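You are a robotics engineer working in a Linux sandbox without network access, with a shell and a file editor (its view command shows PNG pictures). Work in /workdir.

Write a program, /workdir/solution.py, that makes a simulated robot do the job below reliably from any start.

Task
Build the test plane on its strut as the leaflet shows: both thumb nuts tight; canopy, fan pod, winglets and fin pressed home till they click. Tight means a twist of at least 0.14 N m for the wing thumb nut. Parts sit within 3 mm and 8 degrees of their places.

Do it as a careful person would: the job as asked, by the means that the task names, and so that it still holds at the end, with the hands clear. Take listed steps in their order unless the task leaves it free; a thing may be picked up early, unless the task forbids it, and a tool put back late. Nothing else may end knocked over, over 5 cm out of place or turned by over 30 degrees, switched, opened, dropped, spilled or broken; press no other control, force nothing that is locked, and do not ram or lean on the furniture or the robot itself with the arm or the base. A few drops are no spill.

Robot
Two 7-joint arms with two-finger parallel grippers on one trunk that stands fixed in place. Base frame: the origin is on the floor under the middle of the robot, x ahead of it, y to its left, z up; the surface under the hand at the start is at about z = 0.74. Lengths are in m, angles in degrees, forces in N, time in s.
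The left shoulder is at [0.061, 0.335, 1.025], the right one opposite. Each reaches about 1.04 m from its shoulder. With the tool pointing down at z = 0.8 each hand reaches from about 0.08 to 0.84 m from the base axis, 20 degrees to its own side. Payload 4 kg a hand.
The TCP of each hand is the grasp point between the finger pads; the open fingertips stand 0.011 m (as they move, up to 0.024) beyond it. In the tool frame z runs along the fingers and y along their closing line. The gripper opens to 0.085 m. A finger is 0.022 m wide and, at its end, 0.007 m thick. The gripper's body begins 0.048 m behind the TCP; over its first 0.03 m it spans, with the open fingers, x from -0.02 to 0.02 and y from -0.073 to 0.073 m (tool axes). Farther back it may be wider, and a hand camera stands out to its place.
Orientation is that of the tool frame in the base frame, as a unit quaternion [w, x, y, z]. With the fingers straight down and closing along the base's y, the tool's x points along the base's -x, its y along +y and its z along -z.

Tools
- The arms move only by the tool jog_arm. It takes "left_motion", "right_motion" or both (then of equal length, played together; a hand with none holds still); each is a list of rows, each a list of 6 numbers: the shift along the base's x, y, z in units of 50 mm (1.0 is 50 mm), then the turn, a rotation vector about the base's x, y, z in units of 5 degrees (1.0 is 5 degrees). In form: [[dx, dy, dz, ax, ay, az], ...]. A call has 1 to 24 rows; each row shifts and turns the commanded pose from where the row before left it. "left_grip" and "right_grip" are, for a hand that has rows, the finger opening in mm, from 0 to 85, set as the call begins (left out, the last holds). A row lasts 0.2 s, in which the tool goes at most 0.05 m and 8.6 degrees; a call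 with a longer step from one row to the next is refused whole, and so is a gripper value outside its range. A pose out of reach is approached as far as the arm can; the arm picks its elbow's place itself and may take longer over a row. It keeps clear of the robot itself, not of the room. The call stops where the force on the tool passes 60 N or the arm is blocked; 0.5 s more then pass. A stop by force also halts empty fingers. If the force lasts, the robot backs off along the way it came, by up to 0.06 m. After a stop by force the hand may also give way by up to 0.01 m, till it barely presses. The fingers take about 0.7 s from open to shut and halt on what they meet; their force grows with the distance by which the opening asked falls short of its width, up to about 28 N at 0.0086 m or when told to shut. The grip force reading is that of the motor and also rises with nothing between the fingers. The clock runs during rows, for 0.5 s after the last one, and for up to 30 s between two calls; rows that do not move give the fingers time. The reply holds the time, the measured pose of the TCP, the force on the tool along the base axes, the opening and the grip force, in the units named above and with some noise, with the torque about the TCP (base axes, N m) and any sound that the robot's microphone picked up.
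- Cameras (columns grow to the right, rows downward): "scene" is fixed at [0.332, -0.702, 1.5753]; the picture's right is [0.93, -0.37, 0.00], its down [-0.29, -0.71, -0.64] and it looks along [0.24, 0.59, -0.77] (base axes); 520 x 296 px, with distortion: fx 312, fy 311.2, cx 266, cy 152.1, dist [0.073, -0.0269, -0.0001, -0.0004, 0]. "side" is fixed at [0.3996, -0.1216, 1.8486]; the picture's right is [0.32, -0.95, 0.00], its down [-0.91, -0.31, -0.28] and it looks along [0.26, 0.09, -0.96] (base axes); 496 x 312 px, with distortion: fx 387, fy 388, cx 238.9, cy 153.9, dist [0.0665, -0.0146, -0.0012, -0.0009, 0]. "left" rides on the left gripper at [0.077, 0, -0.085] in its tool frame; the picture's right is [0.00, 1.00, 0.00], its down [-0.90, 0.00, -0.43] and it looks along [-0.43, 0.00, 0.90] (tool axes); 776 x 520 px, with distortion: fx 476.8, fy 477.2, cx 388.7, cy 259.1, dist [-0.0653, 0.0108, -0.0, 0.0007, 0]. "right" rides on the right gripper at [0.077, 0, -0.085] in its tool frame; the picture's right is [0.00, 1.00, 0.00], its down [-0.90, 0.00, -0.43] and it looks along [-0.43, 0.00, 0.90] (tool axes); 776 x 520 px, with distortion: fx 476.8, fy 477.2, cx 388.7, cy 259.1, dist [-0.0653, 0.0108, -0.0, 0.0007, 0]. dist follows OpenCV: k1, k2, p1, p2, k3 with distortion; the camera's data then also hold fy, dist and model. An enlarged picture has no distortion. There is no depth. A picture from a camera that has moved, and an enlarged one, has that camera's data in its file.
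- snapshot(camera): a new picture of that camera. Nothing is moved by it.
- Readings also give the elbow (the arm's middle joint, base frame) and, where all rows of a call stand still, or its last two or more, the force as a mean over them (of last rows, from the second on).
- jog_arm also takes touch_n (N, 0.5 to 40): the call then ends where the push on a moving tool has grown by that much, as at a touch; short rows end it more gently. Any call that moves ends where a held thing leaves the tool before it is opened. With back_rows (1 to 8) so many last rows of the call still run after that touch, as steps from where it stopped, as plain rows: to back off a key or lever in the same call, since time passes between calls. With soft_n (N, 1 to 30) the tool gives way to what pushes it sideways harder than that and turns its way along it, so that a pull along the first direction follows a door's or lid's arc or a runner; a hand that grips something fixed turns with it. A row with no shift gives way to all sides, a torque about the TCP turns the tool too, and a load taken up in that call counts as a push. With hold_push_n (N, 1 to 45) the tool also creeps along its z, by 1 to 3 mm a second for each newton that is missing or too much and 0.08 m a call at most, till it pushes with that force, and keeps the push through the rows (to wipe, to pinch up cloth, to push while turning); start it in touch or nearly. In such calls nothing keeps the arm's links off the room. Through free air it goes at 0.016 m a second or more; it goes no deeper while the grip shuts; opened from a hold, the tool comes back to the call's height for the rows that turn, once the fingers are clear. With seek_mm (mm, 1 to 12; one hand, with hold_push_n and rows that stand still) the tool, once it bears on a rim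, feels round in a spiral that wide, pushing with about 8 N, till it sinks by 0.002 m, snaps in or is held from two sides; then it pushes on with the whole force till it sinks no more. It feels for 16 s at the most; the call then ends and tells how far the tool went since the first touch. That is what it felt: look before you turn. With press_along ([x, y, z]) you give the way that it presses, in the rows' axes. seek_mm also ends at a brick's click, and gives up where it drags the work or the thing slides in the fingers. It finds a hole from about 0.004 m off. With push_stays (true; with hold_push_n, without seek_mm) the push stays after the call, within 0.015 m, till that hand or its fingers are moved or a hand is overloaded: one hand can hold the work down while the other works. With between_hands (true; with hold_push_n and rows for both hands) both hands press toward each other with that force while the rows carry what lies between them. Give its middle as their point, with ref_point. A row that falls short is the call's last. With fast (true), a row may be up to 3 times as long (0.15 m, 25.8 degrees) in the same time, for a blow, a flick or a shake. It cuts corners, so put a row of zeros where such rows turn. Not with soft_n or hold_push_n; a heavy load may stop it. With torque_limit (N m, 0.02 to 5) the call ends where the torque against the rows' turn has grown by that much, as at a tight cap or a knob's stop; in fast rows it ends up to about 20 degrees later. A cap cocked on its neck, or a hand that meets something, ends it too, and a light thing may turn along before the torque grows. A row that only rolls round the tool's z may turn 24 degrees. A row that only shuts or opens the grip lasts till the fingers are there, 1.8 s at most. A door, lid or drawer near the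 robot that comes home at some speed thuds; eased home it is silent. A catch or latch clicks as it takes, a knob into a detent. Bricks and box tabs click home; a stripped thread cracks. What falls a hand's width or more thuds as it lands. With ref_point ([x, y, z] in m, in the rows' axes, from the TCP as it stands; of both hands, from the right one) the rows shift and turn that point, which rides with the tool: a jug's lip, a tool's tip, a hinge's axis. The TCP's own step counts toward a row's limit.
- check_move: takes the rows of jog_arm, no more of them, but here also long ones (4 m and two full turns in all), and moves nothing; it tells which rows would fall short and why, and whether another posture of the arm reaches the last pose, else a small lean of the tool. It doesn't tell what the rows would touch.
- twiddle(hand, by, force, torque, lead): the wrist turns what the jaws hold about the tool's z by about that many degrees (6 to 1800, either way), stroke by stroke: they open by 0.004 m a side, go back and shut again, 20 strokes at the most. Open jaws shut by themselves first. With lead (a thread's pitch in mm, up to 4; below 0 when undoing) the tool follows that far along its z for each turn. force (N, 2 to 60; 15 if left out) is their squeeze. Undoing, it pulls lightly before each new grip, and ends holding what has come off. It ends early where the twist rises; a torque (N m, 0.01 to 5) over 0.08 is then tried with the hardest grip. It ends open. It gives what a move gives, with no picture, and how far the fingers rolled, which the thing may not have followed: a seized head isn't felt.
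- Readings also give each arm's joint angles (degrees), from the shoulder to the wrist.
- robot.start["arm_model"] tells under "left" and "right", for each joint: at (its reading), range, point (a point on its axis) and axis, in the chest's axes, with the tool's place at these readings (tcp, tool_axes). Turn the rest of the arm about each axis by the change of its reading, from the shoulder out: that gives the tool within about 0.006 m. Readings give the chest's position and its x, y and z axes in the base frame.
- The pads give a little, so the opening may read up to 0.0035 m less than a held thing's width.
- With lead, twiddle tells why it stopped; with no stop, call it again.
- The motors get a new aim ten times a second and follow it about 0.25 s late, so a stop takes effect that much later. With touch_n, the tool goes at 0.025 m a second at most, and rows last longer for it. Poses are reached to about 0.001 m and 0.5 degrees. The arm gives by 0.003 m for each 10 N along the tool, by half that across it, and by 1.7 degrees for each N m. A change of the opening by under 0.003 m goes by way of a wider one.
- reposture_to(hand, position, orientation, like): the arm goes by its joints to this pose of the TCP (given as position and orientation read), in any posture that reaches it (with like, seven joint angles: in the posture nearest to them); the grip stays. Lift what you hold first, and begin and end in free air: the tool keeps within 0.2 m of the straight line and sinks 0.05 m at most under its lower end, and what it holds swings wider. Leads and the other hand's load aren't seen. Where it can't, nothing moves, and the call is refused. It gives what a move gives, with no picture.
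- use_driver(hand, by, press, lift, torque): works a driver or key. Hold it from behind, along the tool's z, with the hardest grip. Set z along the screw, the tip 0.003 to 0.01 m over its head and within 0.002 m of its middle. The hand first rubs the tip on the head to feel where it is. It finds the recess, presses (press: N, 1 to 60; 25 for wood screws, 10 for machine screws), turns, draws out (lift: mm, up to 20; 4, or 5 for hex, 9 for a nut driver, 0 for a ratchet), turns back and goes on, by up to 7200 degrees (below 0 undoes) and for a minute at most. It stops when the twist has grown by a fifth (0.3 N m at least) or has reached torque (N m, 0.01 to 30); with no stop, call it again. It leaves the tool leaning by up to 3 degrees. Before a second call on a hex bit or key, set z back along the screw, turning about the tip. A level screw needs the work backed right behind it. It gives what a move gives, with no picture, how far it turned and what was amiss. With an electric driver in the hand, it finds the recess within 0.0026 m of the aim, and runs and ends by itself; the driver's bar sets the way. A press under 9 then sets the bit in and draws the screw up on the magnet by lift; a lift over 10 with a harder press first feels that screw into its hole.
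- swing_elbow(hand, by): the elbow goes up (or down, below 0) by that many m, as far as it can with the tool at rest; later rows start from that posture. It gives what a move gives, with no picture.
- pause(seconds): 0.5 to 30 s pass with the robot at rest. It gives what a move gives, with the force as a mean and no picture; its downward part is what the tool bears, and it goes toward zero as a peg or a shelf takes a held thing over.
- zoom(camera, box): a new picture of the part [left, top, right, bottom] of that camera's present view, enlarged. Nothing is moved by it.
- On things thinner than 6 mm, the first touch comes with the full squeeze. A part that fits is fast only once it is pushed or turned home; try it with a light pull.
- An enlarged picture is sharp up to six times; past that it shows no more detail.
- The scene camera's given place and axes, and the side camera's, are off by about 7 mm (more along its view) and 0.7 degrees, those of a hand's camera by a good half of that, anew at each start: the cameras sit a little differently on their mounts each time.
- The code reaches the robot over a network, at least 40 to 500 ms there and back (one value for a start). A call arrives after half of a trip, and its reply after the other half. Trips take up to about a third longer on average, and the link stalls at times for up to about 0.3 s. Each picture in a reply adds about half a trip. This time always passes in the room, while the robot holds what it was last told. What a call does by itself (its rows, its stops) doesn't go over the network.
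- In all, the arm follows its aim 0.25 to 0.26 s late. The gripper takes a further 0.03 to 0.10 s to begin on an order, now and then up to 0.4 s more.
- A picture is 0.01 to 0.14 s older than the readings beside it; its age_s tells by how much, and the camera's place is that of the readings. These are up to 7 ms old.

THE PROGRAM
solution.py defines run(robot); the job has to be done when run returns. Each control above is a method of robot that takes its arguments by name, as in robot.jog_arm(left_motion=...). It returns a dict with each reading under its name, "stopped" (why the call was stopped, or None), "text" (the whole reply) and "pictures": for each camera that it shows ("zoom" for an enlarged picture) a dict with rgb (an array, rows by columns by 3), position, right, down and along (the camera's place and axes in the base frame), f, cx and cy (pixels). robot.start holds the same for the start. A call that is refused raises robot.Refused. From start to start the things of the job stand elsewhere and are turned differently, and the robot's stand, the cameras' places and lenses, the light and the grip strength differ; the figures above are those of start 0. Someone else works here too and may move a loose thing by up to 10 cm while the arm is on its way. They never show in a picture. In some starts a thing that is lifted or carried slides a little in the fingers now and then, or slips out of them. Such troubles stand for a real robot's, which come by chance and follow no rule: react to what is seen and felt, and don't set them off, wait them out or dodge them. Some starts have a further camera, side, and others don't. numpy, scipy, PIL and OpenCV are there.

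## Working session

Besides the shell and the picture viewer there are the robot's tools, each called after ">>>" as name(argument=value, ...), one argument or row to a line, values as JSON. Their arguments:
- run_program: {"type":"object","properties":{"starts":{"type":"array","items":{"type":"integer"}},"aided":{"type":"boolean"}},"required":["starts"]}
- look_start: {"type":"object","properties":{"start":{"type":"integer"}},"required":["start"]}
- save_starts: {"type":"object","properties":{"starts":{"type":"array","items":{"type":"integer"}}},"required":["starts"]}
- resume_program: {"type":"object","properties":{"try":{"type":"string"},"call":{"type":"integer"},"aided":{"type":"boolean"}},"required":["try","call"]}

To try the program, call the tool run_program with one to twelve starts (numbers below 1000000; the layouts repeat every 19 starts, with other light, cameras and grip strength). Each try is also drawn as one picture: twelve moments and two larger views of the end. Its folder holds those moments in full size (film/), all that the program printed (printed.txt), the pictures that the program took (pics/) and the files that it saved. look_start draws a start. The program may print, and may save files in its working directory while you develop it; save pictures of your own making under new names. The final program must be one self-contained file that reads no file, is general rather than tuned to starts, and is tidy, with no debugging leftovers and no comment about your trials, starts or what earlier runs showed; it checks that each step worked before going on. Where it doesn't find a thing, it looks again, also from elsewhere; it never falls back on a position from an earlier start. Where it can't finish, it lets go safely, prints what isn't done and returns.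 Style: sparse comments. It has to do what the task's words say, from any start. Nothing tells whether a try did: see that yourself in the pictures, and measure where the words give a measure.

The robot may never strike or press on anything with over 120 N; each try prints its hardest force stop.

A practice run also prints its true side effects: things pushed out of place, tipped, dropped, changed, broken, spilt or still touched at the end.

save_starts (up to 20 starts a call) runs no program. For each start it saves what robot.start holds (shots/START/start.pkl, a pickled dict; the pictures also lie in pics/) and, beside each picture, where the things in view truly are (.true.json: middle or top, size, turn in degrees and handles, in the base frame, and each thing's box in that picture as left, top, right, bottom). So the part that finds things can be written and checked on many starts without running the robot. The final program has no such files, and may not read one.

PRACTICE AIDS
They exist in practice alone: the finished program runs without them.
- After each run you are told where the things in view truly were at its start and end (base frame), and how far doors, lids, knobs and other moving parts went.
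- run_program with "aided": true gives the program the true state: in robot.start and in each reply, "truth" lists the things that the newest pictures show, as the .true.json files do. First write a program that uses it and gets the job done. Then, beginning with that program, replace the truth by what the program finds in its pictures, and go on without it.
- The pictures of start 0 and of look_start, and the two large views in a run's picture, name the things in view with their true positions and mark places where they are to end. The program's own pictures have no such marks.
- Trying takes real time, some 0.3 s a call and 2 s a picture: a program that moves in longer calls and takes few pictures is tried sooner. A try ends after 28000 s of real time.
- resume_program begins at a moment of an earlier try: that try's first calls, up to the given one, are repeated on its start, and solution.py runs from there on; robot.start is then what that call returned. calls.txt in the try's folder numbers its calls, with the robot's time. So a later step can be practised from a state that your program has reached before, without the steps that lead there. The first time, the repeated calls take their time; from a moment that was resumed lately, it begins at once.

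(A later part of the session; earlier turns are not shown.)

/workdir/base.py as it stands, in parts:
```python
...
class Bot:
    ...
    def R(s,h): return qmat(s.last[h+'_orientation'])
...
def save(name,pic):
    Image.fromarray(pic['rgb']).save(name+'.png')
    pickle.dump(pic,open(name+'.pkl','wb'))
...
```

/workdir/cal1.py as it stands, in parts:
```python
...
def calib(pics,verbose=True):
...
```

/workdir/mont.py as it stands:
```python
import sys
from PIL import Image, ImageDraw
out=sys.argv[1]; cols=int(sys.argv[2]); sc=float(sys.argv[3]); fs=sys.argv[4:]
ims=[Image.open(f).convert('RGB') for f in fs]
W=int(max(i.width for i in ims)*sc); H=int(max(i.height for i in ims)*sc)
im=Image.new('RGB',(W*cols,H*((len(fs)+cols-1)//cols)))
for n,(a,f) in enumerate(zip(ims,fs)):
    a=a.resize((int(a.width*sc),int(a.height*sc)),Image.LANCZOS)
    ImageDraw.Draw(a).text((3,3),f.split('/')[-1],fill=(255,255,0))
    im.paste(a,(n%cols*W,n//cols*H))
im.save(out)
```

>>> run_program(
  starts=[0],
  aided=true,
)

```text
start 0: the program ran to its end; ended at 77 s after 61 calls; force stops 0; side effects: none; picture: runs/007_start0/film.png
truly, at the start (base frame, m): nose weight middle [0.581, -0.482, 0.751], turned 27.0 degrees; flight battery middle [0.765, -0.431, 0.755], turned -153.0 degrees; receiver middle [0.858, -0.317, 0.755], turned -164.0 degrees; tail servo middle [0.728, -0.216, 0.755], turned 81.0 degrees; tail servo middle [0.529, -0.204, 0.755], turned -107.0 degrees; main wing middle [0.518, 0.138, 0.752], turned -100.0 degrees; tailplane middle [0.559, 0.302, 0.742], turned -66.0 degrees; aerial middle [0.765, -0.285, 0.776], turned -90.0 degrees; canopy middle [0.795, 0.069, 0.752], turned -122.0 degrees; fan pod middle [0.726, -0.134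, 0.763], turned 46.0 degrees; tail fin middle [0.635, -0.287, 0.779], turned -90.0 degrees; wing thumb nut middle [0.589, 0.039, 0.746], turned 69.0 degrees; wing thumb nut middle [0.566, -0.365, 0.746], turned -115.0 degrees; winglet middle [0.68, -0.288, 0.77], turned -90.0 degrees; winglet middle [0.723, -0.288, 0.77], turned -90.0 degrees
truly, at the end (base frame, m): nose weight middle [0.581, -0.482, 0.751], turned 27.0 degrees; flight battery middle [0.765, -0.431, 0.755], turned -153.0 degrees; receiver middle [0.858, -0.317, 0.755], turned -164.0 degrees; tail servo middle [0.728, -0.216, 0.755], turned 81.0 degrees; tail servo middle [0.529, -0.204, 0.755], turned -107.0 degrees; main wing middle [0.518, 0.138, 0.752], turned -100.0 degrees; tailplane middle [0.559, 0.302, 0.742], turned -66.0 degrees; aerial middle [0.765, -0.285, 0.776], turned -90.0 degrees; canopy middle [0.795, 0.069, 0.752], turned -122.0 degrees; fan pod middle [0.726, -0.134, 0.763], turned 46.0 degrees; tail fin middle [0.635, -0.287, 0.779], turned -90.0 degrees; wing thumb nut middle [0.589, 0.039, 0.746], turned 69.0 degrees; wing thumb nut middle [0.566, -0.365, 0.746], turned -115.0 degrees; winglet middle [0.68, -0.288, 0.77], turned -90.0 degrees; winglet middle [0.723, -0.288, 0.77], turned -90.0 degrees; sensor board middle [0.6, -0.715, 0.761], turned -90.0 degrees
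.7009 -0.2766  0.9835] [ 76.58  -0.41 -84.41] [0.4, -0.7, -0.1] [0.03, 0.02, 0.0]
pause 36.9 [ 0.7005 -0.1999  0.8992] [-0.001, 0.708, -0.707, 0.0] [ 0.7009 -0.2766  0.9835] [ 76.58  -0.41 -84.41] [0.0, 0.0, -0.1] [-0.03, 0.01, -0.02]
pause 40.8 [ 0.7005 -0.1999  0.8992] [-0.001, 0.708, -0.707, 0.0] [ 0.7009 -0.2766  0.9835] [ 76.58  -0.41 -84.41] [-0.1, -0.2, -0.1] [-0.04, 0.01, -0.01]
corr 42.4 [ 0.6996 -0.1992  0.9004] [-0.001, 0.708, -0.707, 0.0] [ 0.7001 -0.2764  0.9844] [ 77.08  -0.51 -84.11] [0.0, 0.6, 0.1] [-0.03, 0.04, -0.01]
corr 44.1 [ 0.7    -0.201   0.8993] [-0.002, -0.705, 0.71, -0.001] [ 0.7    -0.2771  0.984 ] [ 76.46  -0.42 -84.38] [0.0, -0.5, -0.8] [0.01, -0.05, 0.0]
after 47.8 [ 0.499  -0.4992  0.9005] [-0.001, 1.0, 0.001, 0.002] [ 0.5762 -0.499   0.985 ] [ 77.54  -0.21 -84.19] [-0.1, 0.3, -0.5] [0.0, 0.02, 0.0]
pause 49.7 [ 0.4992 -0.4992  0.9005] [0.0, 1.0, -0.001, 0.002] [ 0.5762 -0.4991  0.985 ] [ 77.34  -0.25 -84.19] [-0.2, 0.0, 0.2] [-0.01, 0.02, -0.03]
pause 52.6 [ 0.4992 -0.4992  0.9005] [0.0, 1.0, -0.001, 0.002] [ 0.5762 -0.4991  0.985 ] [ 77.34  -0.25 -84.19] [0.3, 0.0, 0.7] [-0.03, -0.02, 0.0]
pause 56.5 [ 0.4992 -0.4992  0.9005] [0.0, 1.0, -0.001, 0.002] [ 0.5762 -0.4991  0.985 ] [ 77.34  -0.25 -84.19] [0.2, 0.1, 0.4] [-0.02, 0.01, 0.0]
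corr 58.1 [ 0.5001 -0.4999  0.9005] [-0.001, 1.0, 0.004, -0.003] [ 0.5778 -0.4993  0.9844] [ 77.2   -0.15 -84.36] [0.0, -0.1, 0.1] [0.01, 0.01, 0.0]
corr 59.6 [ 0.4995 -0.5007  0.8995] [0.0, 1.0, -0.001, 0.002] [ 0.5765 -0.5005  0.9841] [ 77.34  -0.35 -84.29] [0.2, 0.4, 0.5] [0.01, 0.01, 0.0]
0.0855 0.0
0.0603 0.0
0.0406 0.0
0.0202 0.0
0.0098 0.0
0.0003 21.5
t: 76.1
left_position: [0.5364, 0.0876, 1.0224]
left_orientation: [0.0, -0.001, 1.0, 0.0]
left_ft_force: [0.2, -0.8, 0.3]
left_mean force: [-0.12, -0.08, 0.03]
left_moment: [0.0, -0.02, 0.02]
left_grip_width: 0.0852
left_grasp_force: 0.1
left_joint angles: [11.9, 35.2, -29.0, 66.0, 16.3, 82.6, 141.5]
left_elbow: [0.2931, 0.2878, 1.3717]
right_position: [0.4996, -0.5007, 0.8996]
right_orientation: [0.0, 1.0, -0.001, 0.002]
right_ft_force: [-0.2, 0.2, 0.0]
right_mean force: [0.1, 0.28, -0.13]
right_moment: [0.01, -0.02, 0.0]
right_grip_width: 0.0003
right_grasp_force: 21.5
right_joint angles: [-5.7, 31.3, 23.8, 95.1, -14.6, 56.5, 34.4]
right_elbow: [0.2775, -0.3579, 1.3817]
right joints allow a turn about the tool's z of: [250.0, -210.0]
chest position: [0.0001, 0.0001, 1.0247]
chest axes: [[1.0, 0.0, 0.0], [0.0, 1.0, 0.0], [0.0, 0.0, 1.0]]
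```

```bash
cd /workdir; head -30 runs/007_start0/printed.txt; cd runs/007_start0;  python3 ../../mont.py ../../pics/m.png 3 0.7 g85.png g60.png g40.png g20.png g10.png g0.png
```

```text
start 0.0 [ 0.4522 -0.3787  1.1113] [0.001, -0.001, 1.0, 0.0] [ 0.3755 -0.3785  1.1953] [ 76.53   0.35 -84.15] [0.2, 0.5, 0.2] [0.01, 0.0, -0.01]
after 2.5 [ 0.6005 -0.3012  0.9493] [-0.001, 0.0, 1.0, -0.001] [ 0.5231 -0.301   1.0339] [ 7.757e+01  3.000e-02 -8.445e+01] [0.6, 0.3, 0.8] [-0.02, 0.01, 0.0]
pause 4.5 [ 0.6    -0.3011  0.9495] [0.001, -0.001, 1.0, 0.0] [ 0.5231 -0.301   1.0338] [ 76.73   0.25 -84.45] [0.0, -0.2, -0.5] [0.01, 0.0, -0.04]
pause 7.4 [ 0.6    -0.301   0.9495] [0.001, -0.001, 1.0, 0.0] [ 0.5231 -0.301   1.0338] [ 76.73   0.15 -84.45] [0.7, -0.6, -0.2] [-0.03, -0.01, 0.01]
pause 11.3 [ 0.6    -0.301   0.9495] [0.001, -0.001, 1.0, 0.0] [ 0.5231 -0.301   1.0338] [ 76.73   0.15 -84.45] [1.0, 0.0, -0.1] [-0.01, 0.0, 0.02]
corr 12.9 [ 0.6001 -0.3005  0.9499] [0.001, -0.001, 1.0, 0.0] [ 0.5236 -0.3001  1.0336] [ 76.33   0.55 -83.85] [0.4, 0.2, -0.7] [0.01, -0.02, 0.03]
corr 14.5 [ 0.5996 -0.2987  0.9506] [-0.004, 0.004, 1.0, 0.002] [ 0.5238 -0.2983  1.0356] [ 76.48   0.13 -84.39] [-0.3, 0.2, 0.7] [0.04, 0.02, 0.0]
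after 18.3 [ 0.5994 -0.2994  0.9491] [-0.001, 0.709, -0.705, 0.0] [ 0.5997 -0.3764  1.0334] [ 7.688e+01  2.000e-02 -8.441e+01] [0.0, -0.2, -0.3] [-0.03, 0.03, 0.0]
pause 20.4 [ 0.5993 -0.2995  0.9491] [-0.001, 0.708, -0.707, 0.0] [ 0.5997 -0.3764  1.0333] [ 76.78  -0.41 -84.31] [0.5, 0.5, -0.3] [-0.02, 0.0, 0.0]
pause 23.2 [ 0.5993 -0.2995  0.9492] [-0.001, 0.708, -0.707, 0.0] [ 0.5997 -0.3764  1.0333] [ 76.78  -0.41 -84.21] [0.0, 1.0, -0.4] [0.01, -0.03, 0.0]
pause 27.1 [ 0.5993 -0.2995  0.9492] [-0.001, 0.708, -0.707, 0.0] [ 0.5997 -0.3764  1.0333] [ 76.78  -0.41 -84.21] [-0.2, 0.5, -0.2] [-0.02, 0.0, 0.0]
corr 28.6 [ 0.6    -0.3008  0.9503] [-0.001, 0.708, -0.707, -0.001] [ 0.6004 -0.3778  1.0342] [ 76.76  -0.29 -84.12] [-0.3, -1.0, -0.6] [0.01, 0.0, 0.03]
corr 30.1 [ 0.6004 -0.2998  0.95  ] [-0.001, 0.708, -0.707, 0.0] [ 0.6009 -0.3767  1.0334] [ 76.78  -0.51 -83.51] [-0.1, 1.1, 0.3] [0.0, 0.01, 0.02]
after 32.3 [ 0.7006 -0.2002  0.8989] [0.001, 0.707, -0.707, 0.0] [ 0.701  -0.2765  0.9835] [ 76.42  -0.28 -84.49] [0.0, 0.0, 0.8] [0.03, 0.03, 0.0]
pause 34.1 [ 0.7005 -0.1999  0.8992] [-0.001, 0.708, -0.707, 0.0] [ 0.7009 -0.2766  0.9835] [ 76.58  -0.41 -84.41] [0.4, -0.7, -0.1] [0.03, 0.02, 0.0]
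pause 36.9 [ 0.7005 -0.1999  0.8992] [-0.001, 0.708, -0.707, 0.0] [ 0.7009 -0.2766  0.9835] [ 76.58  -0.41 -84.41] [0.0, 0.0, -0.1] [-0.03, 0.01, -0.02]
pause 40.8 [ 0.7005 -0.1999  0.8992] [-0.001, 0.708, -0.707, 0.0] [ 0.7009 -0.2766  0.9835] [ 76.58  -0.41 -84.41] [-0.1, -0.2, -0.1] [-0.04, 0.01, -0.01]
corr 42.4 [ 0.6996 -0.1992  0.9004] [-0.001, 0.708, -0.707, 0.0] [ 0.7001 -0.2764  0.9844] [ 77.08  -0.51 -84.11] [0.0, 0.6, 0.1] [-0.03, 0.04, -0.01]
corr 44.1 [ 0.7    -0.201   0.8993] [-0.002, -0.705, 0.71, -0.001] [ 0.7    -0.2771  0.984 ] [ 76.46  -0.42 -84.38] [0.0, -0.5, -0.8] [0.01, -0.05, 0.0]
after 47.8 [ 0.499  -0.4992  0.9005] [-0.001, 1.0, 0.001, 0.002] [ 0.5762 -0.499   0.985 ] [ 77.54  -0.21 -84.19] [-0.1, 0.3, -0.5] [0.0, 0.02, 0.0]
pause 49.7 [ 0.4992 -0.4992  0.9005] [0.0, 1.0, -0.001, 0.002] [ 0.5762 -0.4991  0.985 ] [ 77.34  -0.25 -84.19] [-0.2, 0.0, 0.2] [-0.01, 0.02, -0.03]
pause 52.6 [ 0.4992 -0.4992  0.9005] [0.0, 1.0, -0.001, 0.002] [ 0.5762 -0.4991  0.985 ] [ 77.34  -0.25 -84.19] [0.3, 0.0, 0.7] [-0.03, -0.02, 0.0]
pause 56.5 [ 0.4992 -0.4992  0.9005] [0.0, 1.0, -0.001, 0.002] [ 0.5762 -0.4991  0.985 ] [ 77.34  -0.25 -84.19] [0.2, 0.1, 0.4] [-0.02, 0.01, 0.0]
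corr 58.1 [ 0.5001 -0.4999  0.9005] [-0.001, 1.0, 0.004, -0.003] [ 0.5778 -0.4993  0.9844] [ 77.2   -0.15 -84.36] [0.0, -0.1, 0.1] [0.01, 0.01, 0.0]
corr 59.6 [ 0.4995 -0.5007  0.8995] [0.0, 1.0, -0.001, 0.002] [ 0.5765 -0.5005  0.9841] [ 77.34  -0.35 -84.29] [0.2, 0.4, 0.5] [0.01, 0.01, 0.0]
0.0855 0.0
0.0603 0.0
0.0406 0.0
0.0202 0.0
0.0098 0.0
```

View /workdir/pics/m.png

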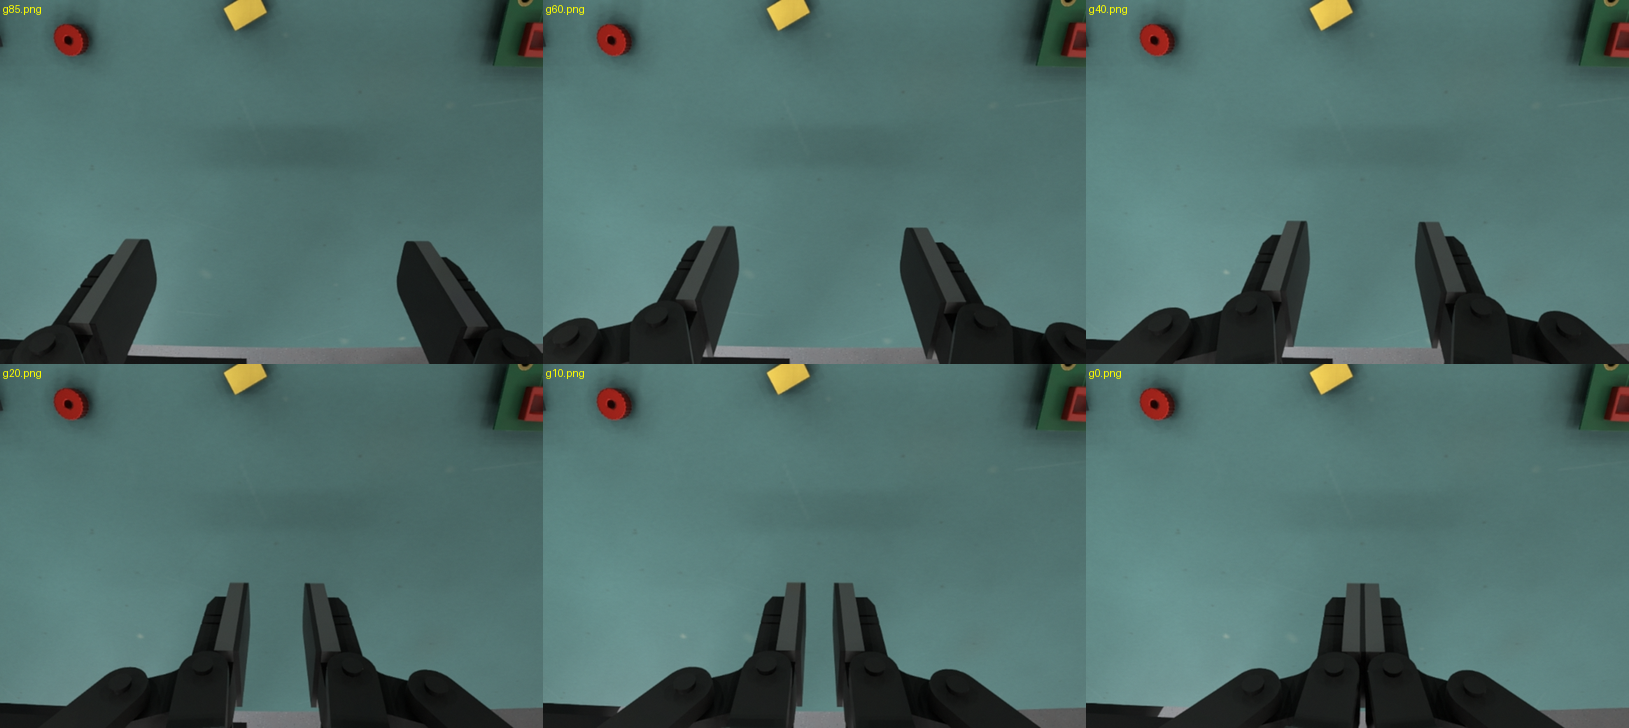

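```bash
cd /workdir; cat > vw.py <<'E'
import pickle,glob,numpy as np,cv2
from scipy.spatial.transform import Rotation as Rot
from PIL import Image, ImageDraw
class V:
    def __init__(s,p,cal=None):
        if isinstance(p,str): p=pickle.load(open(p,'rb'))
        s.pic=p; s.rgb=p['rgb']
        M=np.array([p['right'],p['down'],p['along']]).T; u,_,vt=np.linalg.svd(M); s.R0=u@vt; s.P0=np.array(p['position'])
        s.f=np.array([p['f'],p.get('fy',p['f'])]); s.c=np.array([p['cx'],p['cy']]); s.d=np.array(p.get('dist',np.zeros(5)))
        s.set(np.zeros(6) if cal is None else cal)
    def set(s,x): s.R=s.R0@Rot.from_rotvec(x[3:6]).as_matrix(); s.P=s.P0+s.R0@x[:3]
    def proj(s,X):
        q=(np.asarray(X)-s.P)@s.R; n=q[...,:2]/q[...,2:]
        x,y=n[...,0],n[...,1]; r2=x*x+y*y; k=1+s.d[0]*r2+s.d[1]*r2*r2
        return np.stack([x*k+2*s.d[2]*x*y+s.d[3]*(r2+2*x*x),y*k+s.d[2]*(r2+2*y*y)+2*s.d[3]*x*y],-1)*s.f+s.c
    def ray(s,uv):
        K=np.array([[s.f[0],0,s.c[0]],[0,s.f[1],s.c[1]],[0,0,1]])
        n=cv2.undistortPoints(np.array(uv,float).reshape(-1,1,2),K,s.d)[:,0]
        return np.c_[n,np.ones(len(n))]@s.R.T
    def rect(s,o,a,b,ra,rb,res=0.00025,grid=0.01):
        """image with columns along a and rows along -b"""
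        A=np.arange(ra[0],ra[1],res); B=np.arange(rb[1],rb[0],-res)
        X=np.array(o)+A[None,:,None]*np.array(a)+B[:,None,None]*np.array(b)
        uv=s.proj(X).astype(np.float32)
        im=Image.fromarray(cv2.remap(s.rgb,uv[...,0],uv[...,1],cv2.INTER_CUBIC))
        if grid:
            d=ImageDraw.Draw(im)
            for g in np.arange(np.ceil(ra[0]/grid),ra[1]/grid)*grid:
                x=(g-ra[0])/res; d.text((x+1,0),f'{g*1000:.0f}',fill=(255,255,0))
                for h in np.arange(np.ceil(rb[0]/grid),rb[1]/grid)*grid:
                    y=(rb[1]-h)/res; d.line([x-2,y,x+2,y],fill=(255,0,255)); d.line([x,y-2,x,y+2],fill=(255,0,255))
            for h in np.arange(np.ceil(rb[0]/grid),rb[1]/grid)*grid: d.text((0,(rb[1]-h)/res),f'{h*1000:.0f}',fill=(255,255,0))
        return im
def stack(ims,out,cols=1):
    W=max(i.width for i in ims); H=max(i.height for i in ims)
    im=Image.new('RGB',(W*cols,H*((len(ims)+cols-1)//cols)))
    for n,i in enumerate(ims): im.paste(i,(n%cols*W,n//cols*H))
    im.save(out)
E
cat > t2.py <<'E'
from vw import *
cl=np.load('cal0_l.npy'); cr=np.load('cal0_r.npy')
vs=[V(f,cr) for f in sorted(glob.glob('runs/006_start0/cr*.pkl'))]
vl=[V(f,cl) for f in sorted(glob.glob('runs/006_start0/cl*.pkl'))]
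# plane sweep for heights
def sweep(vs,ra,rb):
    best=[]
    for z in np.arange(0.79,0.85,0.0005):
        G=[]
        for v in vs:
            g=np.array(v.rect([0,0,z],[0,1,0],[-1,0,0],ra,rb,0.0004,0).convert('L'),float)
            g=cv2.GaussianBlur(g,(0,0),1); g=np.hypot(*np.gradient(g)); G.append((g-g.mean())/(g.std()+1e-6))
        best.append((np.mean(np.mean(G,0)**2),z))
    return sorted(best)[::-1][:3]
print('bay',sweep(vl,(0.03,0.11),(-0.695,-0.655)))
print('servo',sweep(vs,(-0.15,-0.07),(-0.685,-0.665)))
print('tail',sweep(vs,(-0.24,-0.195),(-0.70,-0.65)))
print('saddle',sweep(vs,(-0.06,0.01),(-0.65,-0.61)))
stack([v.rect([0.675,0,0.817],[0,1,0],[-1,0,0],(-0.26,0.18),(-0.06,0.06),0.00025) for v in (vs[0],vs[7],vl[0])],'pics/m.png')
E
python3 t2.py
```

```text
bay [(np.float64(0.5931635259919907), np.float64(0.8239999999999963)), (np.float64(0.5866512889577766), np.float64(0.8244999999999962)), (np.float64(0.5763336357402441), np.float64(0.8234999999999963))]
servo [(np.float64(0.7627454610306693), np.float64(0.817999999999997)), (np.float64(0.7600768120567786), np.float64(0.8184999999999969)), (np.float64(0.7324375143577156), np.float64(0.817499999999997))]
tail [(np.float64(0.28398367444497175), np.float64(0.8184999999999969)), (np.float64(0.2828521700467951), np.float64(0.817999999999997)), (np.float64(0.2711352629410833), np.float64(0.8189999999999968))]
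saddle [(np.float64(0.3341425480404453), np.float64(0.8184999999999969)), (np.float64(0.32848223379204894), np.float64(0.817999999999997)), (np.float64(0.3259910755050452), np.float64(0.8189999999999968))]
```

View /workdir/pics/m.png

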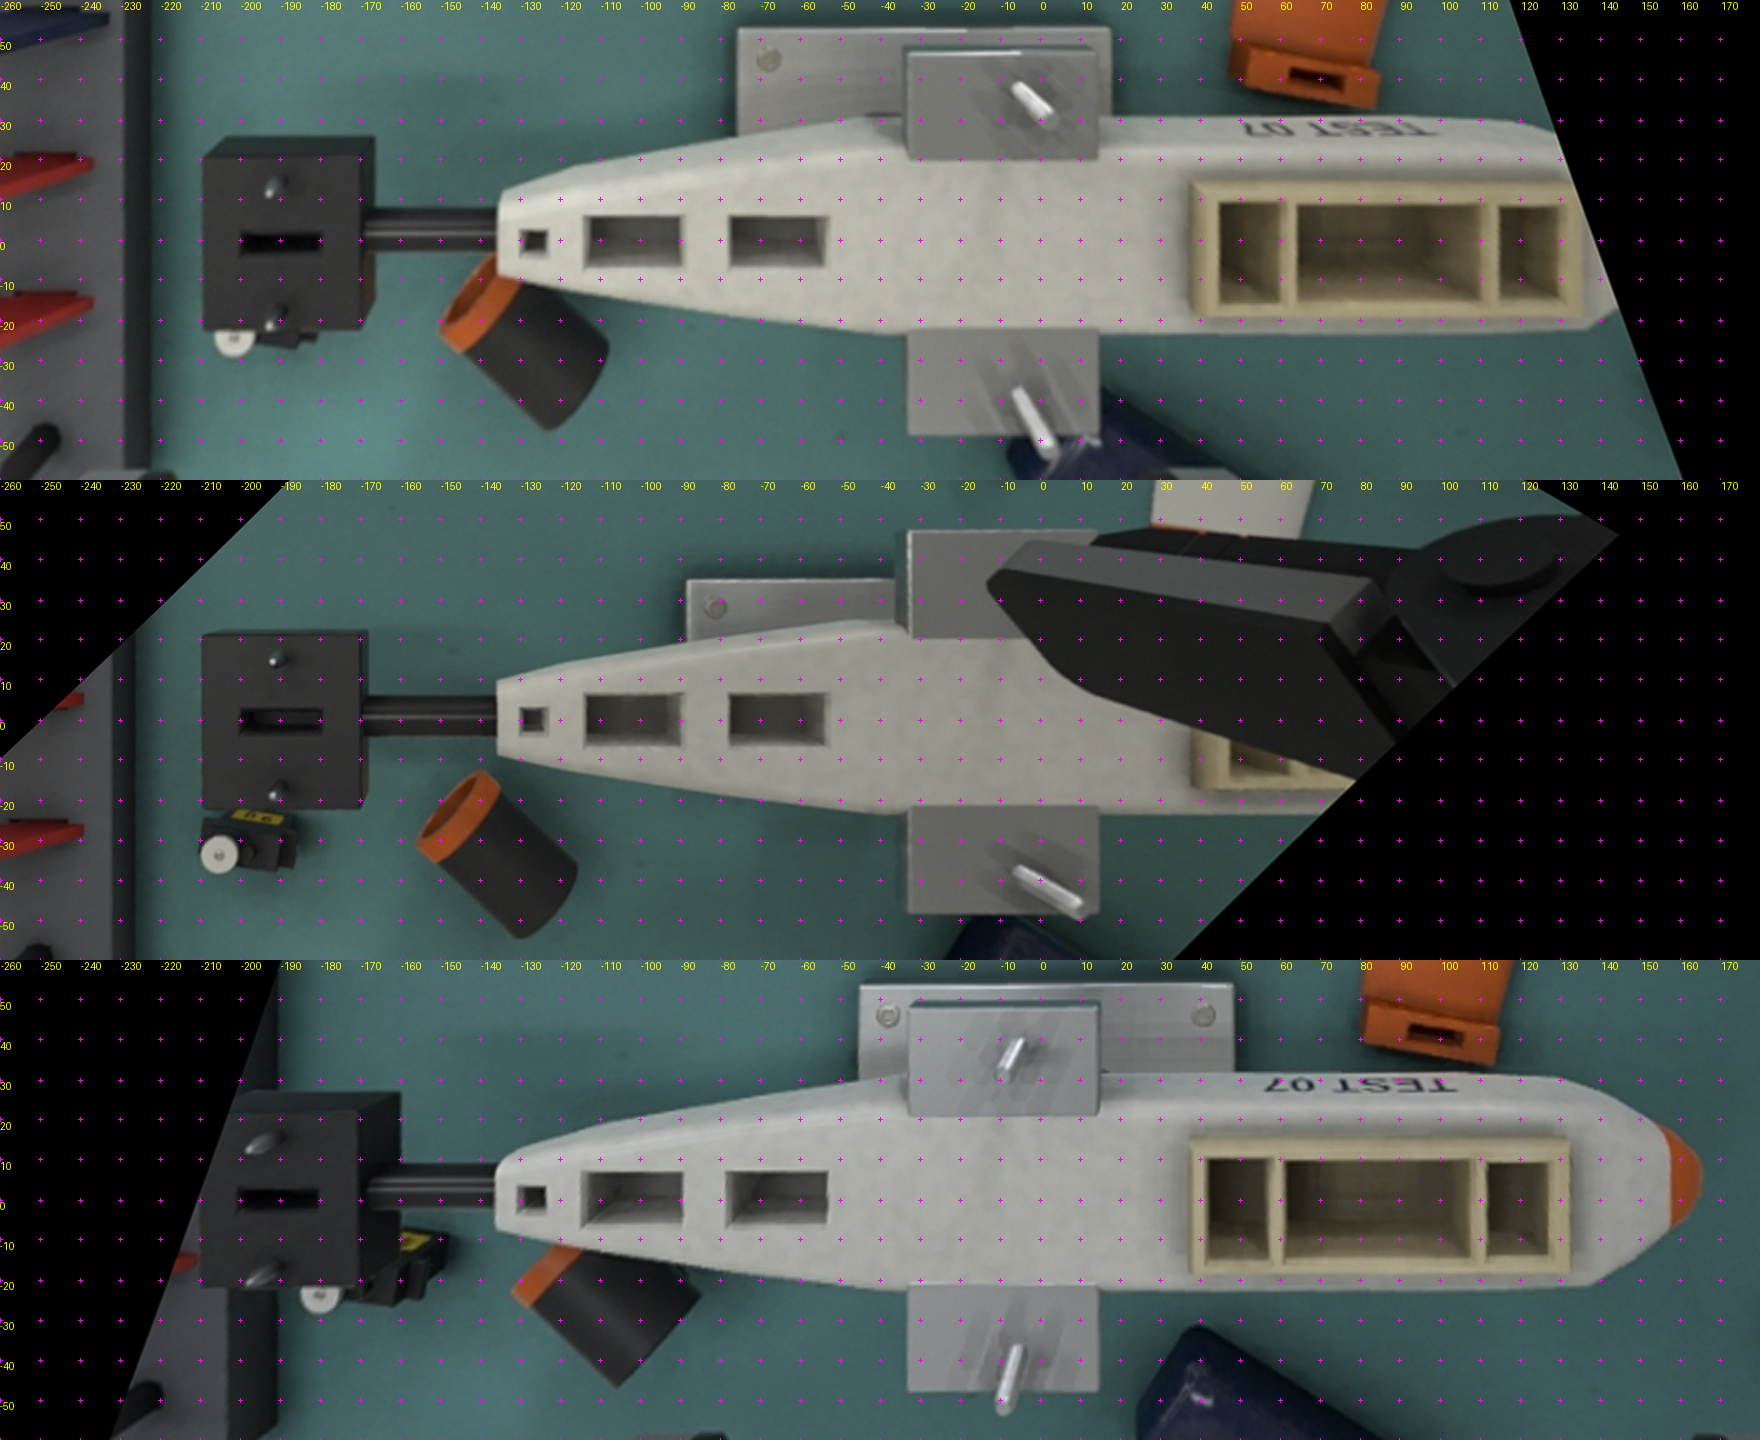

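```bash
cd /workdir; cat > base.py <<'E'
import numpy as np, cv2, os, sys, pickle, time
from scipy.spatial.transform import Rotation as Rot
from PIL import Image
DOWN=np.diag([-1.,1.,-1.])
def rz(a): return Rot.from_euler('z',a,degrees=True).as_matrix()
def ry(a): return Rot.from_euler('y',a,degrees=True).as_matrix()
def rx(a): return Rot.from_euler('x',a,degrees=True).as_matrix()
def qmat(q): return Rot.from_quat([q[1],q[2],q[3],q[0]]).as_matrix()
def mquat(R): q=Rot.from_matrix(R).as_quat(); return [float(v) for v in (q[3],q[0],q[1],q[2])]
def skew(v): return np.array([[0,-v[2],v[1]],[v[2],0,-v[0]],[-v[1],v[0],0]])
class Chain:
    def __init__(s,start,h):
        m=start['arm_model'][h]
        c=np.array(start['chest position']); A=np.array(start['chest axes']).T
        s.q0=np.radians(m['at']); s.lim=np.radians(m['range'])
        s.pt=np.array(m['point'])@A.T+c; s.ax=np.array(m['axis'])@A.T
        s.ax/=np.linalg.norm(s.ax,axis=1)[:,None]
        s.tcp=A@np.array(m['tcp'])+c; s.R0=A@np.array(m['tool_axes']).T
        s.K=[skew(a) for a in s.ax]; s.K2=[k@k for k in s.K]
    def fk(s,q):
        R=np.eye(3); t=np.zeros(3); P=np.zeros((7,3)); A=np.zeros((7,3))
        for i in range(7):
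            P[i]=R@s.pt[i]+t; A[i]=R@s.ax[i]
            a=q[i]-s.q0[i]
            Ri=np.eye(3)+np.sin(a)*s.K[i]+(1-np.cos(a))*s.K2[i]
            t=t+R@(s.pt[i]-Ri@s.pt[i]); R=R@Ri
        return R@s.tcp+t,R@s.R0,P,A
    def solve(s,p,R):
        w=p-0.3095*R[:,2]-s.pt[1]
        if np.linalg.norm(w)>0.742: return None
        for sw in (0,25,-25,50,-50,75,-75):
            q=np.array([np.arctan2(w[1],w[0])*s.ax[0,2],0.7,np.radians(sw),1.1,0,1.2,0])
            free=[0,1,3,4,5,6]
            for _ in range(40):
                t,Rt,P,A=s.fk(q)
                e=np.r_[p-t,0.3*Rot.from_matrix(R@Rt.T).as_rotvec()]
                if np.linalg.norm(e)<2e-4: break
                J=np.r_[np.cross(A,t-P).T,0.3*A.T][:,free]
                d=J.T@np.linalg.solve(J@J.T+2e-5*np.eye(6),e)
                q[free]+=d*min(1,0.5/np.abs(d[:5]).max()); q[3]=max(q[3],0.03)
            else: continue
            q=(q+np.pi)%(2*np.pi)-np.pi
            if np.all(q>s.lim[:,0]+0.03) and np.all(q<s.lim[:,1]-0.03): return np.degrees(q)
        return None
class Bot:
    def __init__(s,robot):
        s.r=robot; s.last=robot.start
        st=robot.start if 'arm_model' in robot.start else pickle.load(open('/workdir/shots/0/start.pkl','rb'))
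        s.ch={h:Chain(st,h) for h in('left','right')}
    def P(s,h): return np.array(s.last[h+'_position'])
    def R(s,h): return qmat(s.last[h+'_orientation'])
    def rows(s,h,p,R,step=0.045):
        d=np.array(p,float)-s.P(h); w=Rot.from_matrix(R@s.R(h).T).as_rotvec(degrees=True)
        n=int(max(1,np.ceil(np.linalg.norm(d)/step),np.ceil(np.linalg.norm(w)/8)))
        return [list(d/n/0.05)+list(w/n/5)]*n
    def go(s,h,p,R=None,grip=None,step=0.045,still=0,**kw):
        R=s.R(h) if R is None else R
        rows=s.rows(h,p,R,step)+[[0]*6]*still
        while rows:
            a={h+'_motion':rows[:24]}; rows=rows[24:]
            if grip is not None: a[h+'_grip']=grip
            s.last=s.r.jog_arm(**a,**kw)
            if s.last['stopped']: break
        return s.last
    def grip(s,h,g,n=1):
        s.last=s.r.jog_arm(**{h+'_motion':[[0]*6]*n,h+'_grip':g}); return s.last
    def reach(s,h,p,R,up=0.0,grip=None):
        p=np.array(p,float)
        if s.ch[h].solve(p,R) is None: print('no ik',p); return None
        for u in (1.0,0.97,0.94,0.91,0.88,0):
            ph=np.r_[p[:2],max(p[2],u)]
            q=s.ch[h].solve(ph,R)
            if q is not None: break
        if s.P(h)[2]<0.96: s.go(h,s.P(h)*[0.9,1,0]+[0,0,0.98] if s.P(h)[2]>0.9 else s.P(h)*[1,1,0]+[0,0,0.98])
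        try: s.last=s.r.reposture_to(hand=h,position=[float(v) for v in ph],orientation=mquat(R),like=[float(v) for v in q])
        except s.r.Refused as e: print('  refused',e); return None
        return s.go(h,p,R,still=2,grip=grip)
def save(name,pic):
    Image.fromarray(pic['rgb']).save(name+'.png')
    pickle.dump(pic,open(name+'.pkl','wb'))
CAMP=np.array([0.077,0,-0.0845])
def campose(target,dist,yaw=0,pitch=25.4):
    """tool pose whose camera looks at target; pitch 0 = straight down, 25.4 = tool straight down"""
    R=rz(yaw)@ry(25.4-pitch)@DOWN
    al=R@np.array([-0.429,0,0.903])
    return np.array(target)-dist*al-R@CAMP,R
def shot(b,h,name,zoom=None):
    if np.isscalar(zoom): zoom=[int(388-388/zoom),int(260-260/zoom),int(388+388/zoom),int(260+260/zoom)]
    r=b.r.snapshot(camera=h) if zoom is None else b.r.zoom(camera=h,box=zoom)
    pic=r['pictures'][h if zoom is None else 'zoom']
    pic['tcp']=b.last[h+'_position']; pic['quat']=b.last[h+'_orientation']; pic['truth']=r.get('truth'); pic['hand']=h
    save(name,pic); return pic
E
cat > explore1.py <<'E'
def run(robot):
    b=Bot(robot)
    b.go('left',[0.35,0.35,1.1])
    def view(h,name,t,d,yaw,pitch,z=None):
        p,R=campose(t,d,yaw,pitch)
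        r=b.reach(h,p,R)
        if r is None: print(name,'fail'); return
        shot(b,h,name,z)
    for i,(yaw,pitch,d) in enumerate([(0,25,0.25),(0,55,0.25),(45,35,0.22),(90,15,0.22),(90,50,0.25),(135,25,0.22),(180,25,0.22),(-45,40,0.22),(-90,35,0.22),(0,10,0.22)]):
        view('right',f'cr{i}',[0.675,-0.15,0.818],d,yaw,pitch)
    for n,t,yaw,z in [('weight',[0.724,-0.563,0.751],15,4),('battery',[0.599,-0.507,0.755],41,3),('receiver',[0.527,-0.279,0.755],-7,4),('servo',[0.706,-0.303,0.755],-6,4),('canopy',[0.415,-0.043,0.752],47,1.8),('pod',[0.513,-0.529,0.763],-12,3),('nut',[0.561,-0.091,0.746],0,5)]:
        view('right',n+'0',t,0.2,yaw,25 if t[0]>0.55 else 5,z)
        view('right',n+'1',t,0.22,yaw,62,z)
        view('right',n+'2',t,0.22,yaw+90,55,z)
        view('right',n+'3',t,0.2,yaw+135,30,z)
    for i,(x,yaw,pitch) in enumerate([(0.635,0,65),(0.70,0,55),(0.70,60,50),(0.70,90,25),(0.70,0,25)]):
        view('right',f'rack{i}',[x,-0.387,0.775],0.26,yaw,pitch,2.5 if i<2 else 1.5)
    b.go('right',[0.4,-0.45,1.1],DOWN)
    for i,(yaw,pitch,d) in enumerate([(0,25,0.25),(0,55,0.25),(-45,35,0.22),(-90,25,0.22),(-90,50,0.25),(-135,35,0.22),(30,45,0.22)]):
        view('left',f'cl{i}',[0.675,-0.02,0.818],d,yaw,pitch)
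    for i,(t,d,yaw,pitch,z) in enumerate([([0.675,0.155,0.77],0.3,-90,25,None),([0.675,0.155,0.77],0.2,-90,25,2),([0.675,0.155,0.77],0.22,0,45,2),([0.675,0.155,0.77],0.3,-90,62,None),([0.535,0.155,0.76],0.2,0,65,3),([0.535,0.155,0.76],0.2,0,5,3),([0.535,0.155,0.76],0.2,-90,60,3),([0.675,0.155,0.77],0.2,-90,60,2),([0.649,0.258,0.756],0.2,-90,15,1.8),([0.649,0.258,0.756],0.2,0,45,1.8),([0.649,0.258,0.756],0.2,-90,60,1.8)]):
        view('left',f'wing{i}',t,d,yaw,pitch,z)
E
cat base.py explore1.py > solution.py
```

```text
(no output)
```

>>> run_program(
  starts=[7],
  aided=true,
)

```text
start 7: the program ran to its end; ended at 528 s after 215 calls; force stops 0; side effects: none; picture: runs/008_start7/film.png
truly, at the start (base frame, m): nose weight middle [0.724, -0.563, 0.751], turned 15.0 degrees; flight battery middle [0.599, -0.507, 0.755], turned 41.0 degrees; receiver middle [0.527, -0.279, 0.755], turned 83.0 degrees; tail servo middle [0.713, -0.211, 0.755], turned -1.0 degrees; tail servo middle [0.706, -0.303, 0.755], turned 84.0 degrees; main wing middle [0.675, 0.155, 0.766], turned -90.0 degrees; tailplane middle [0.649, 0.258, 0.756], turned -93.0 degrees; aerial middle [0.765, -0.385, 0.776], turned -90.0 degrees; canopy middle [0.415, -0.043, 0.752], turned 137.0 degrees; fan pod middle [0.513, -0.529, 0.763], turned -102.0 degrees; tail fin middle [0.635, -0.387, 0.779], turned -90.0 degrees; wing thumb nut middle [0.561, -0.091, 0.746], turned -27.0 degrees; wing thumb nut middle [0.77, -0.17, 0.746], turned 55.0 degrees; winglet middle [0.68, -0.388, 0.77], turned -90.0 degrees; winglet middle [0.723, -0.388, 0.77], turned -90.0 degrees
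truly, at the end (base frame, m): nose weight middle [0.724, -0.563, 0.751], turned 15.0 degrees; flight battery middle [0.599, -0.507, 0.755], turned 41.0 degrees; receiver middle [0.527, -0.279, 0.755], turned 83.0 degrees; tail servo middle [0.713, -0.211, 0.755], turned -1.0 degrees; tail servo middle [0.706, -0.303, 0.755], turned 84.0 degrees; main wing middle [0.675, 0.155, 0.766], turned -90.0 degrees; tailplane middle [0.649, 0.258, 0.756], turned -93.0 degrees; aerial middle [0.765, -0.385, 0.776], turned -90.0 degrees; canopy middle [0.415, -0.043, 0.752], turned 137.0 degrees; fan pod middle [0.513, -0.529, 0.763], turned -102.0 degrees; tail fin middle [0.635, -0.387, 0.779], turned -90.0 degrees; wing thumb nut middle [0.561, -0.091, 0.746], turned -27.0 degrees; wing thumb nut middle [0.77, -0.17, 0.746], turned 55.0 degrees; winglet middle [0.68, -0.388, 0.77], turned -90.0 degrees; winglet middle [0.723, -0.388, 0.77], turned -90.0 degrees
no ik [ 0.68855991 -0.15        0.9326765 ]
cr9 fail
no ik [ 0.74250562 -0.63206391  0.84167683]
weight2 fail
no ik [ 0.73827103 -0.57123939  0.8460847 ]
weight3 fail
no ik [ 0.64590837 -0.56096191  0.84567683]
battery2 fail
no ik [ 0.44559335 -0.26900452  0.83628725]
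receiver1 fail
no ik [ 0.35906386 -0.10298417  0.83328725]
canopy1 fail
no ik [0.70057954 0.00557954 0.92766287]
cl5 fail
```

```bash
cd /workdir; cat > t3.py <<'E'
from cal1 import *
for h in 'lr':
    pics=[pickle.load(open(f,'rb')) for f in sorted(glob.glob(f'runs/008_start7/c{h}*.pkl'))]
    x=calib(pics,False); np.save(f'cal7_{h}.npy',x)
E
python3 t3.py; head -20 runs/008_start7/calls.txt | tr '\n' ';'; cd runs/008_start7;  python3 ../../mont.py ../../pics/m.png 4 0.62 weight0.png weight1.png battery0.png battery1.png receiver0.png receiver2.png nut0.png nut1.png servo0.png servo1.png servo2.png servo3.png pod0.png pod1.png pod2.png pod3.png canopy0.png canopy2.png canopy3.png rack0.png
```

```text
[-3.52 -2.23  3.6 ] [-0.179  0.403 -0.127] [] 675 0.4127587822210703 0.8422867835636222
[ -11902.69    4662.97 -773106.81] [  -0.609    0.925 -109.487] [-1.00000192] 675 0.0007120496245062765 0.8422867835636222
[ 3.16 -0.65  9.1 ] [0.292 0.18  0.012] [] 1008 2.4157928951292256 8.648248320180382
[ -14622.2    19127.58 -533569.48] [  0.287   2.881 -93.794] [-0.99999916] 1008 0.00022264968493201752 8.648248320180382
1 4.3 s jog_arm;2 8.5 s reposture_to;3 9.7 s jog_arm;4 9.8 s snapshot;5 11.3 s jog_arm;6 14.2 s reposture_to;7 15.5 s jog_arm;8 15.6 s snapshot;9 17.0 s jog_arm;10 31.4 s reposture_to;11 32.8 s jog_arm;12 32.9 s snapshot;13 34.3 s jog_arm;14 37.5 s reposture_to;15 38.9 s jog_arm;16 39.0 s snapshot;17 40.4 s jog_arm;18 42.9 s reposture_to;19 44.3 s jog_arm;20 44.4 s snapshot;
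```

View /workdir/pics/m.png

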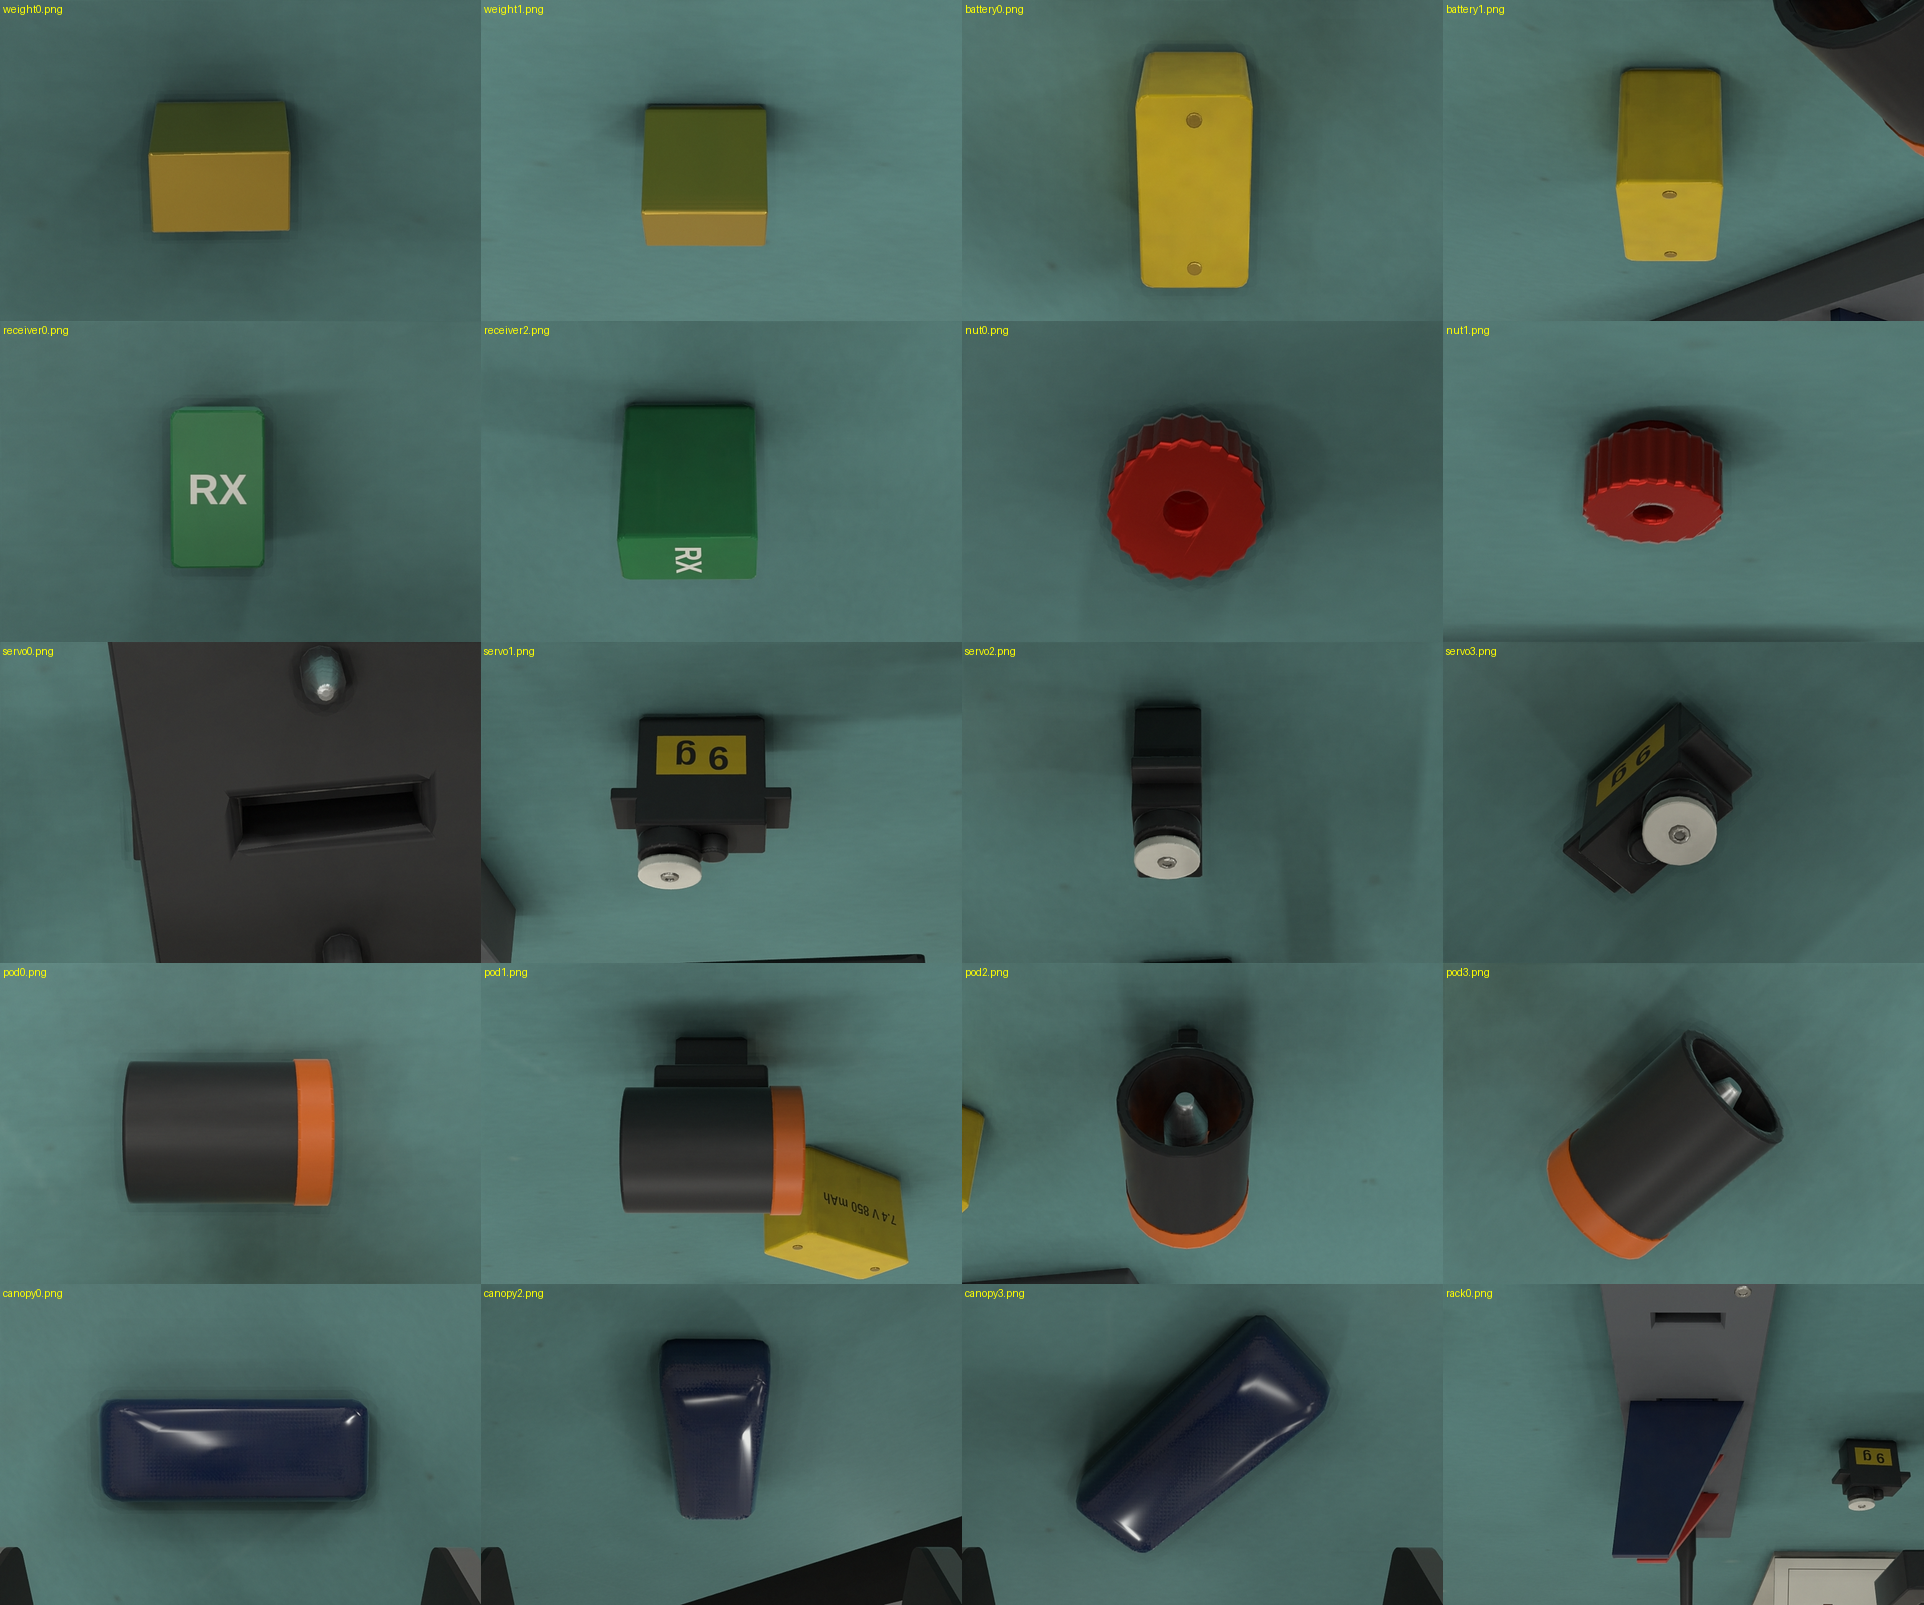

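```bash
cd /workdir/runs/008_start7;  python3 ../../mont.py ../../pics/m.png 4 0.62 rack1.png rack2.png rack3.png rack4.png wing0.png wing1.png wing2.png wing3.png wing4.png wing5.png wing6.png wing7.png wing8.png wing9.png wing10.png cr4.png
```

```text
(no output)
```

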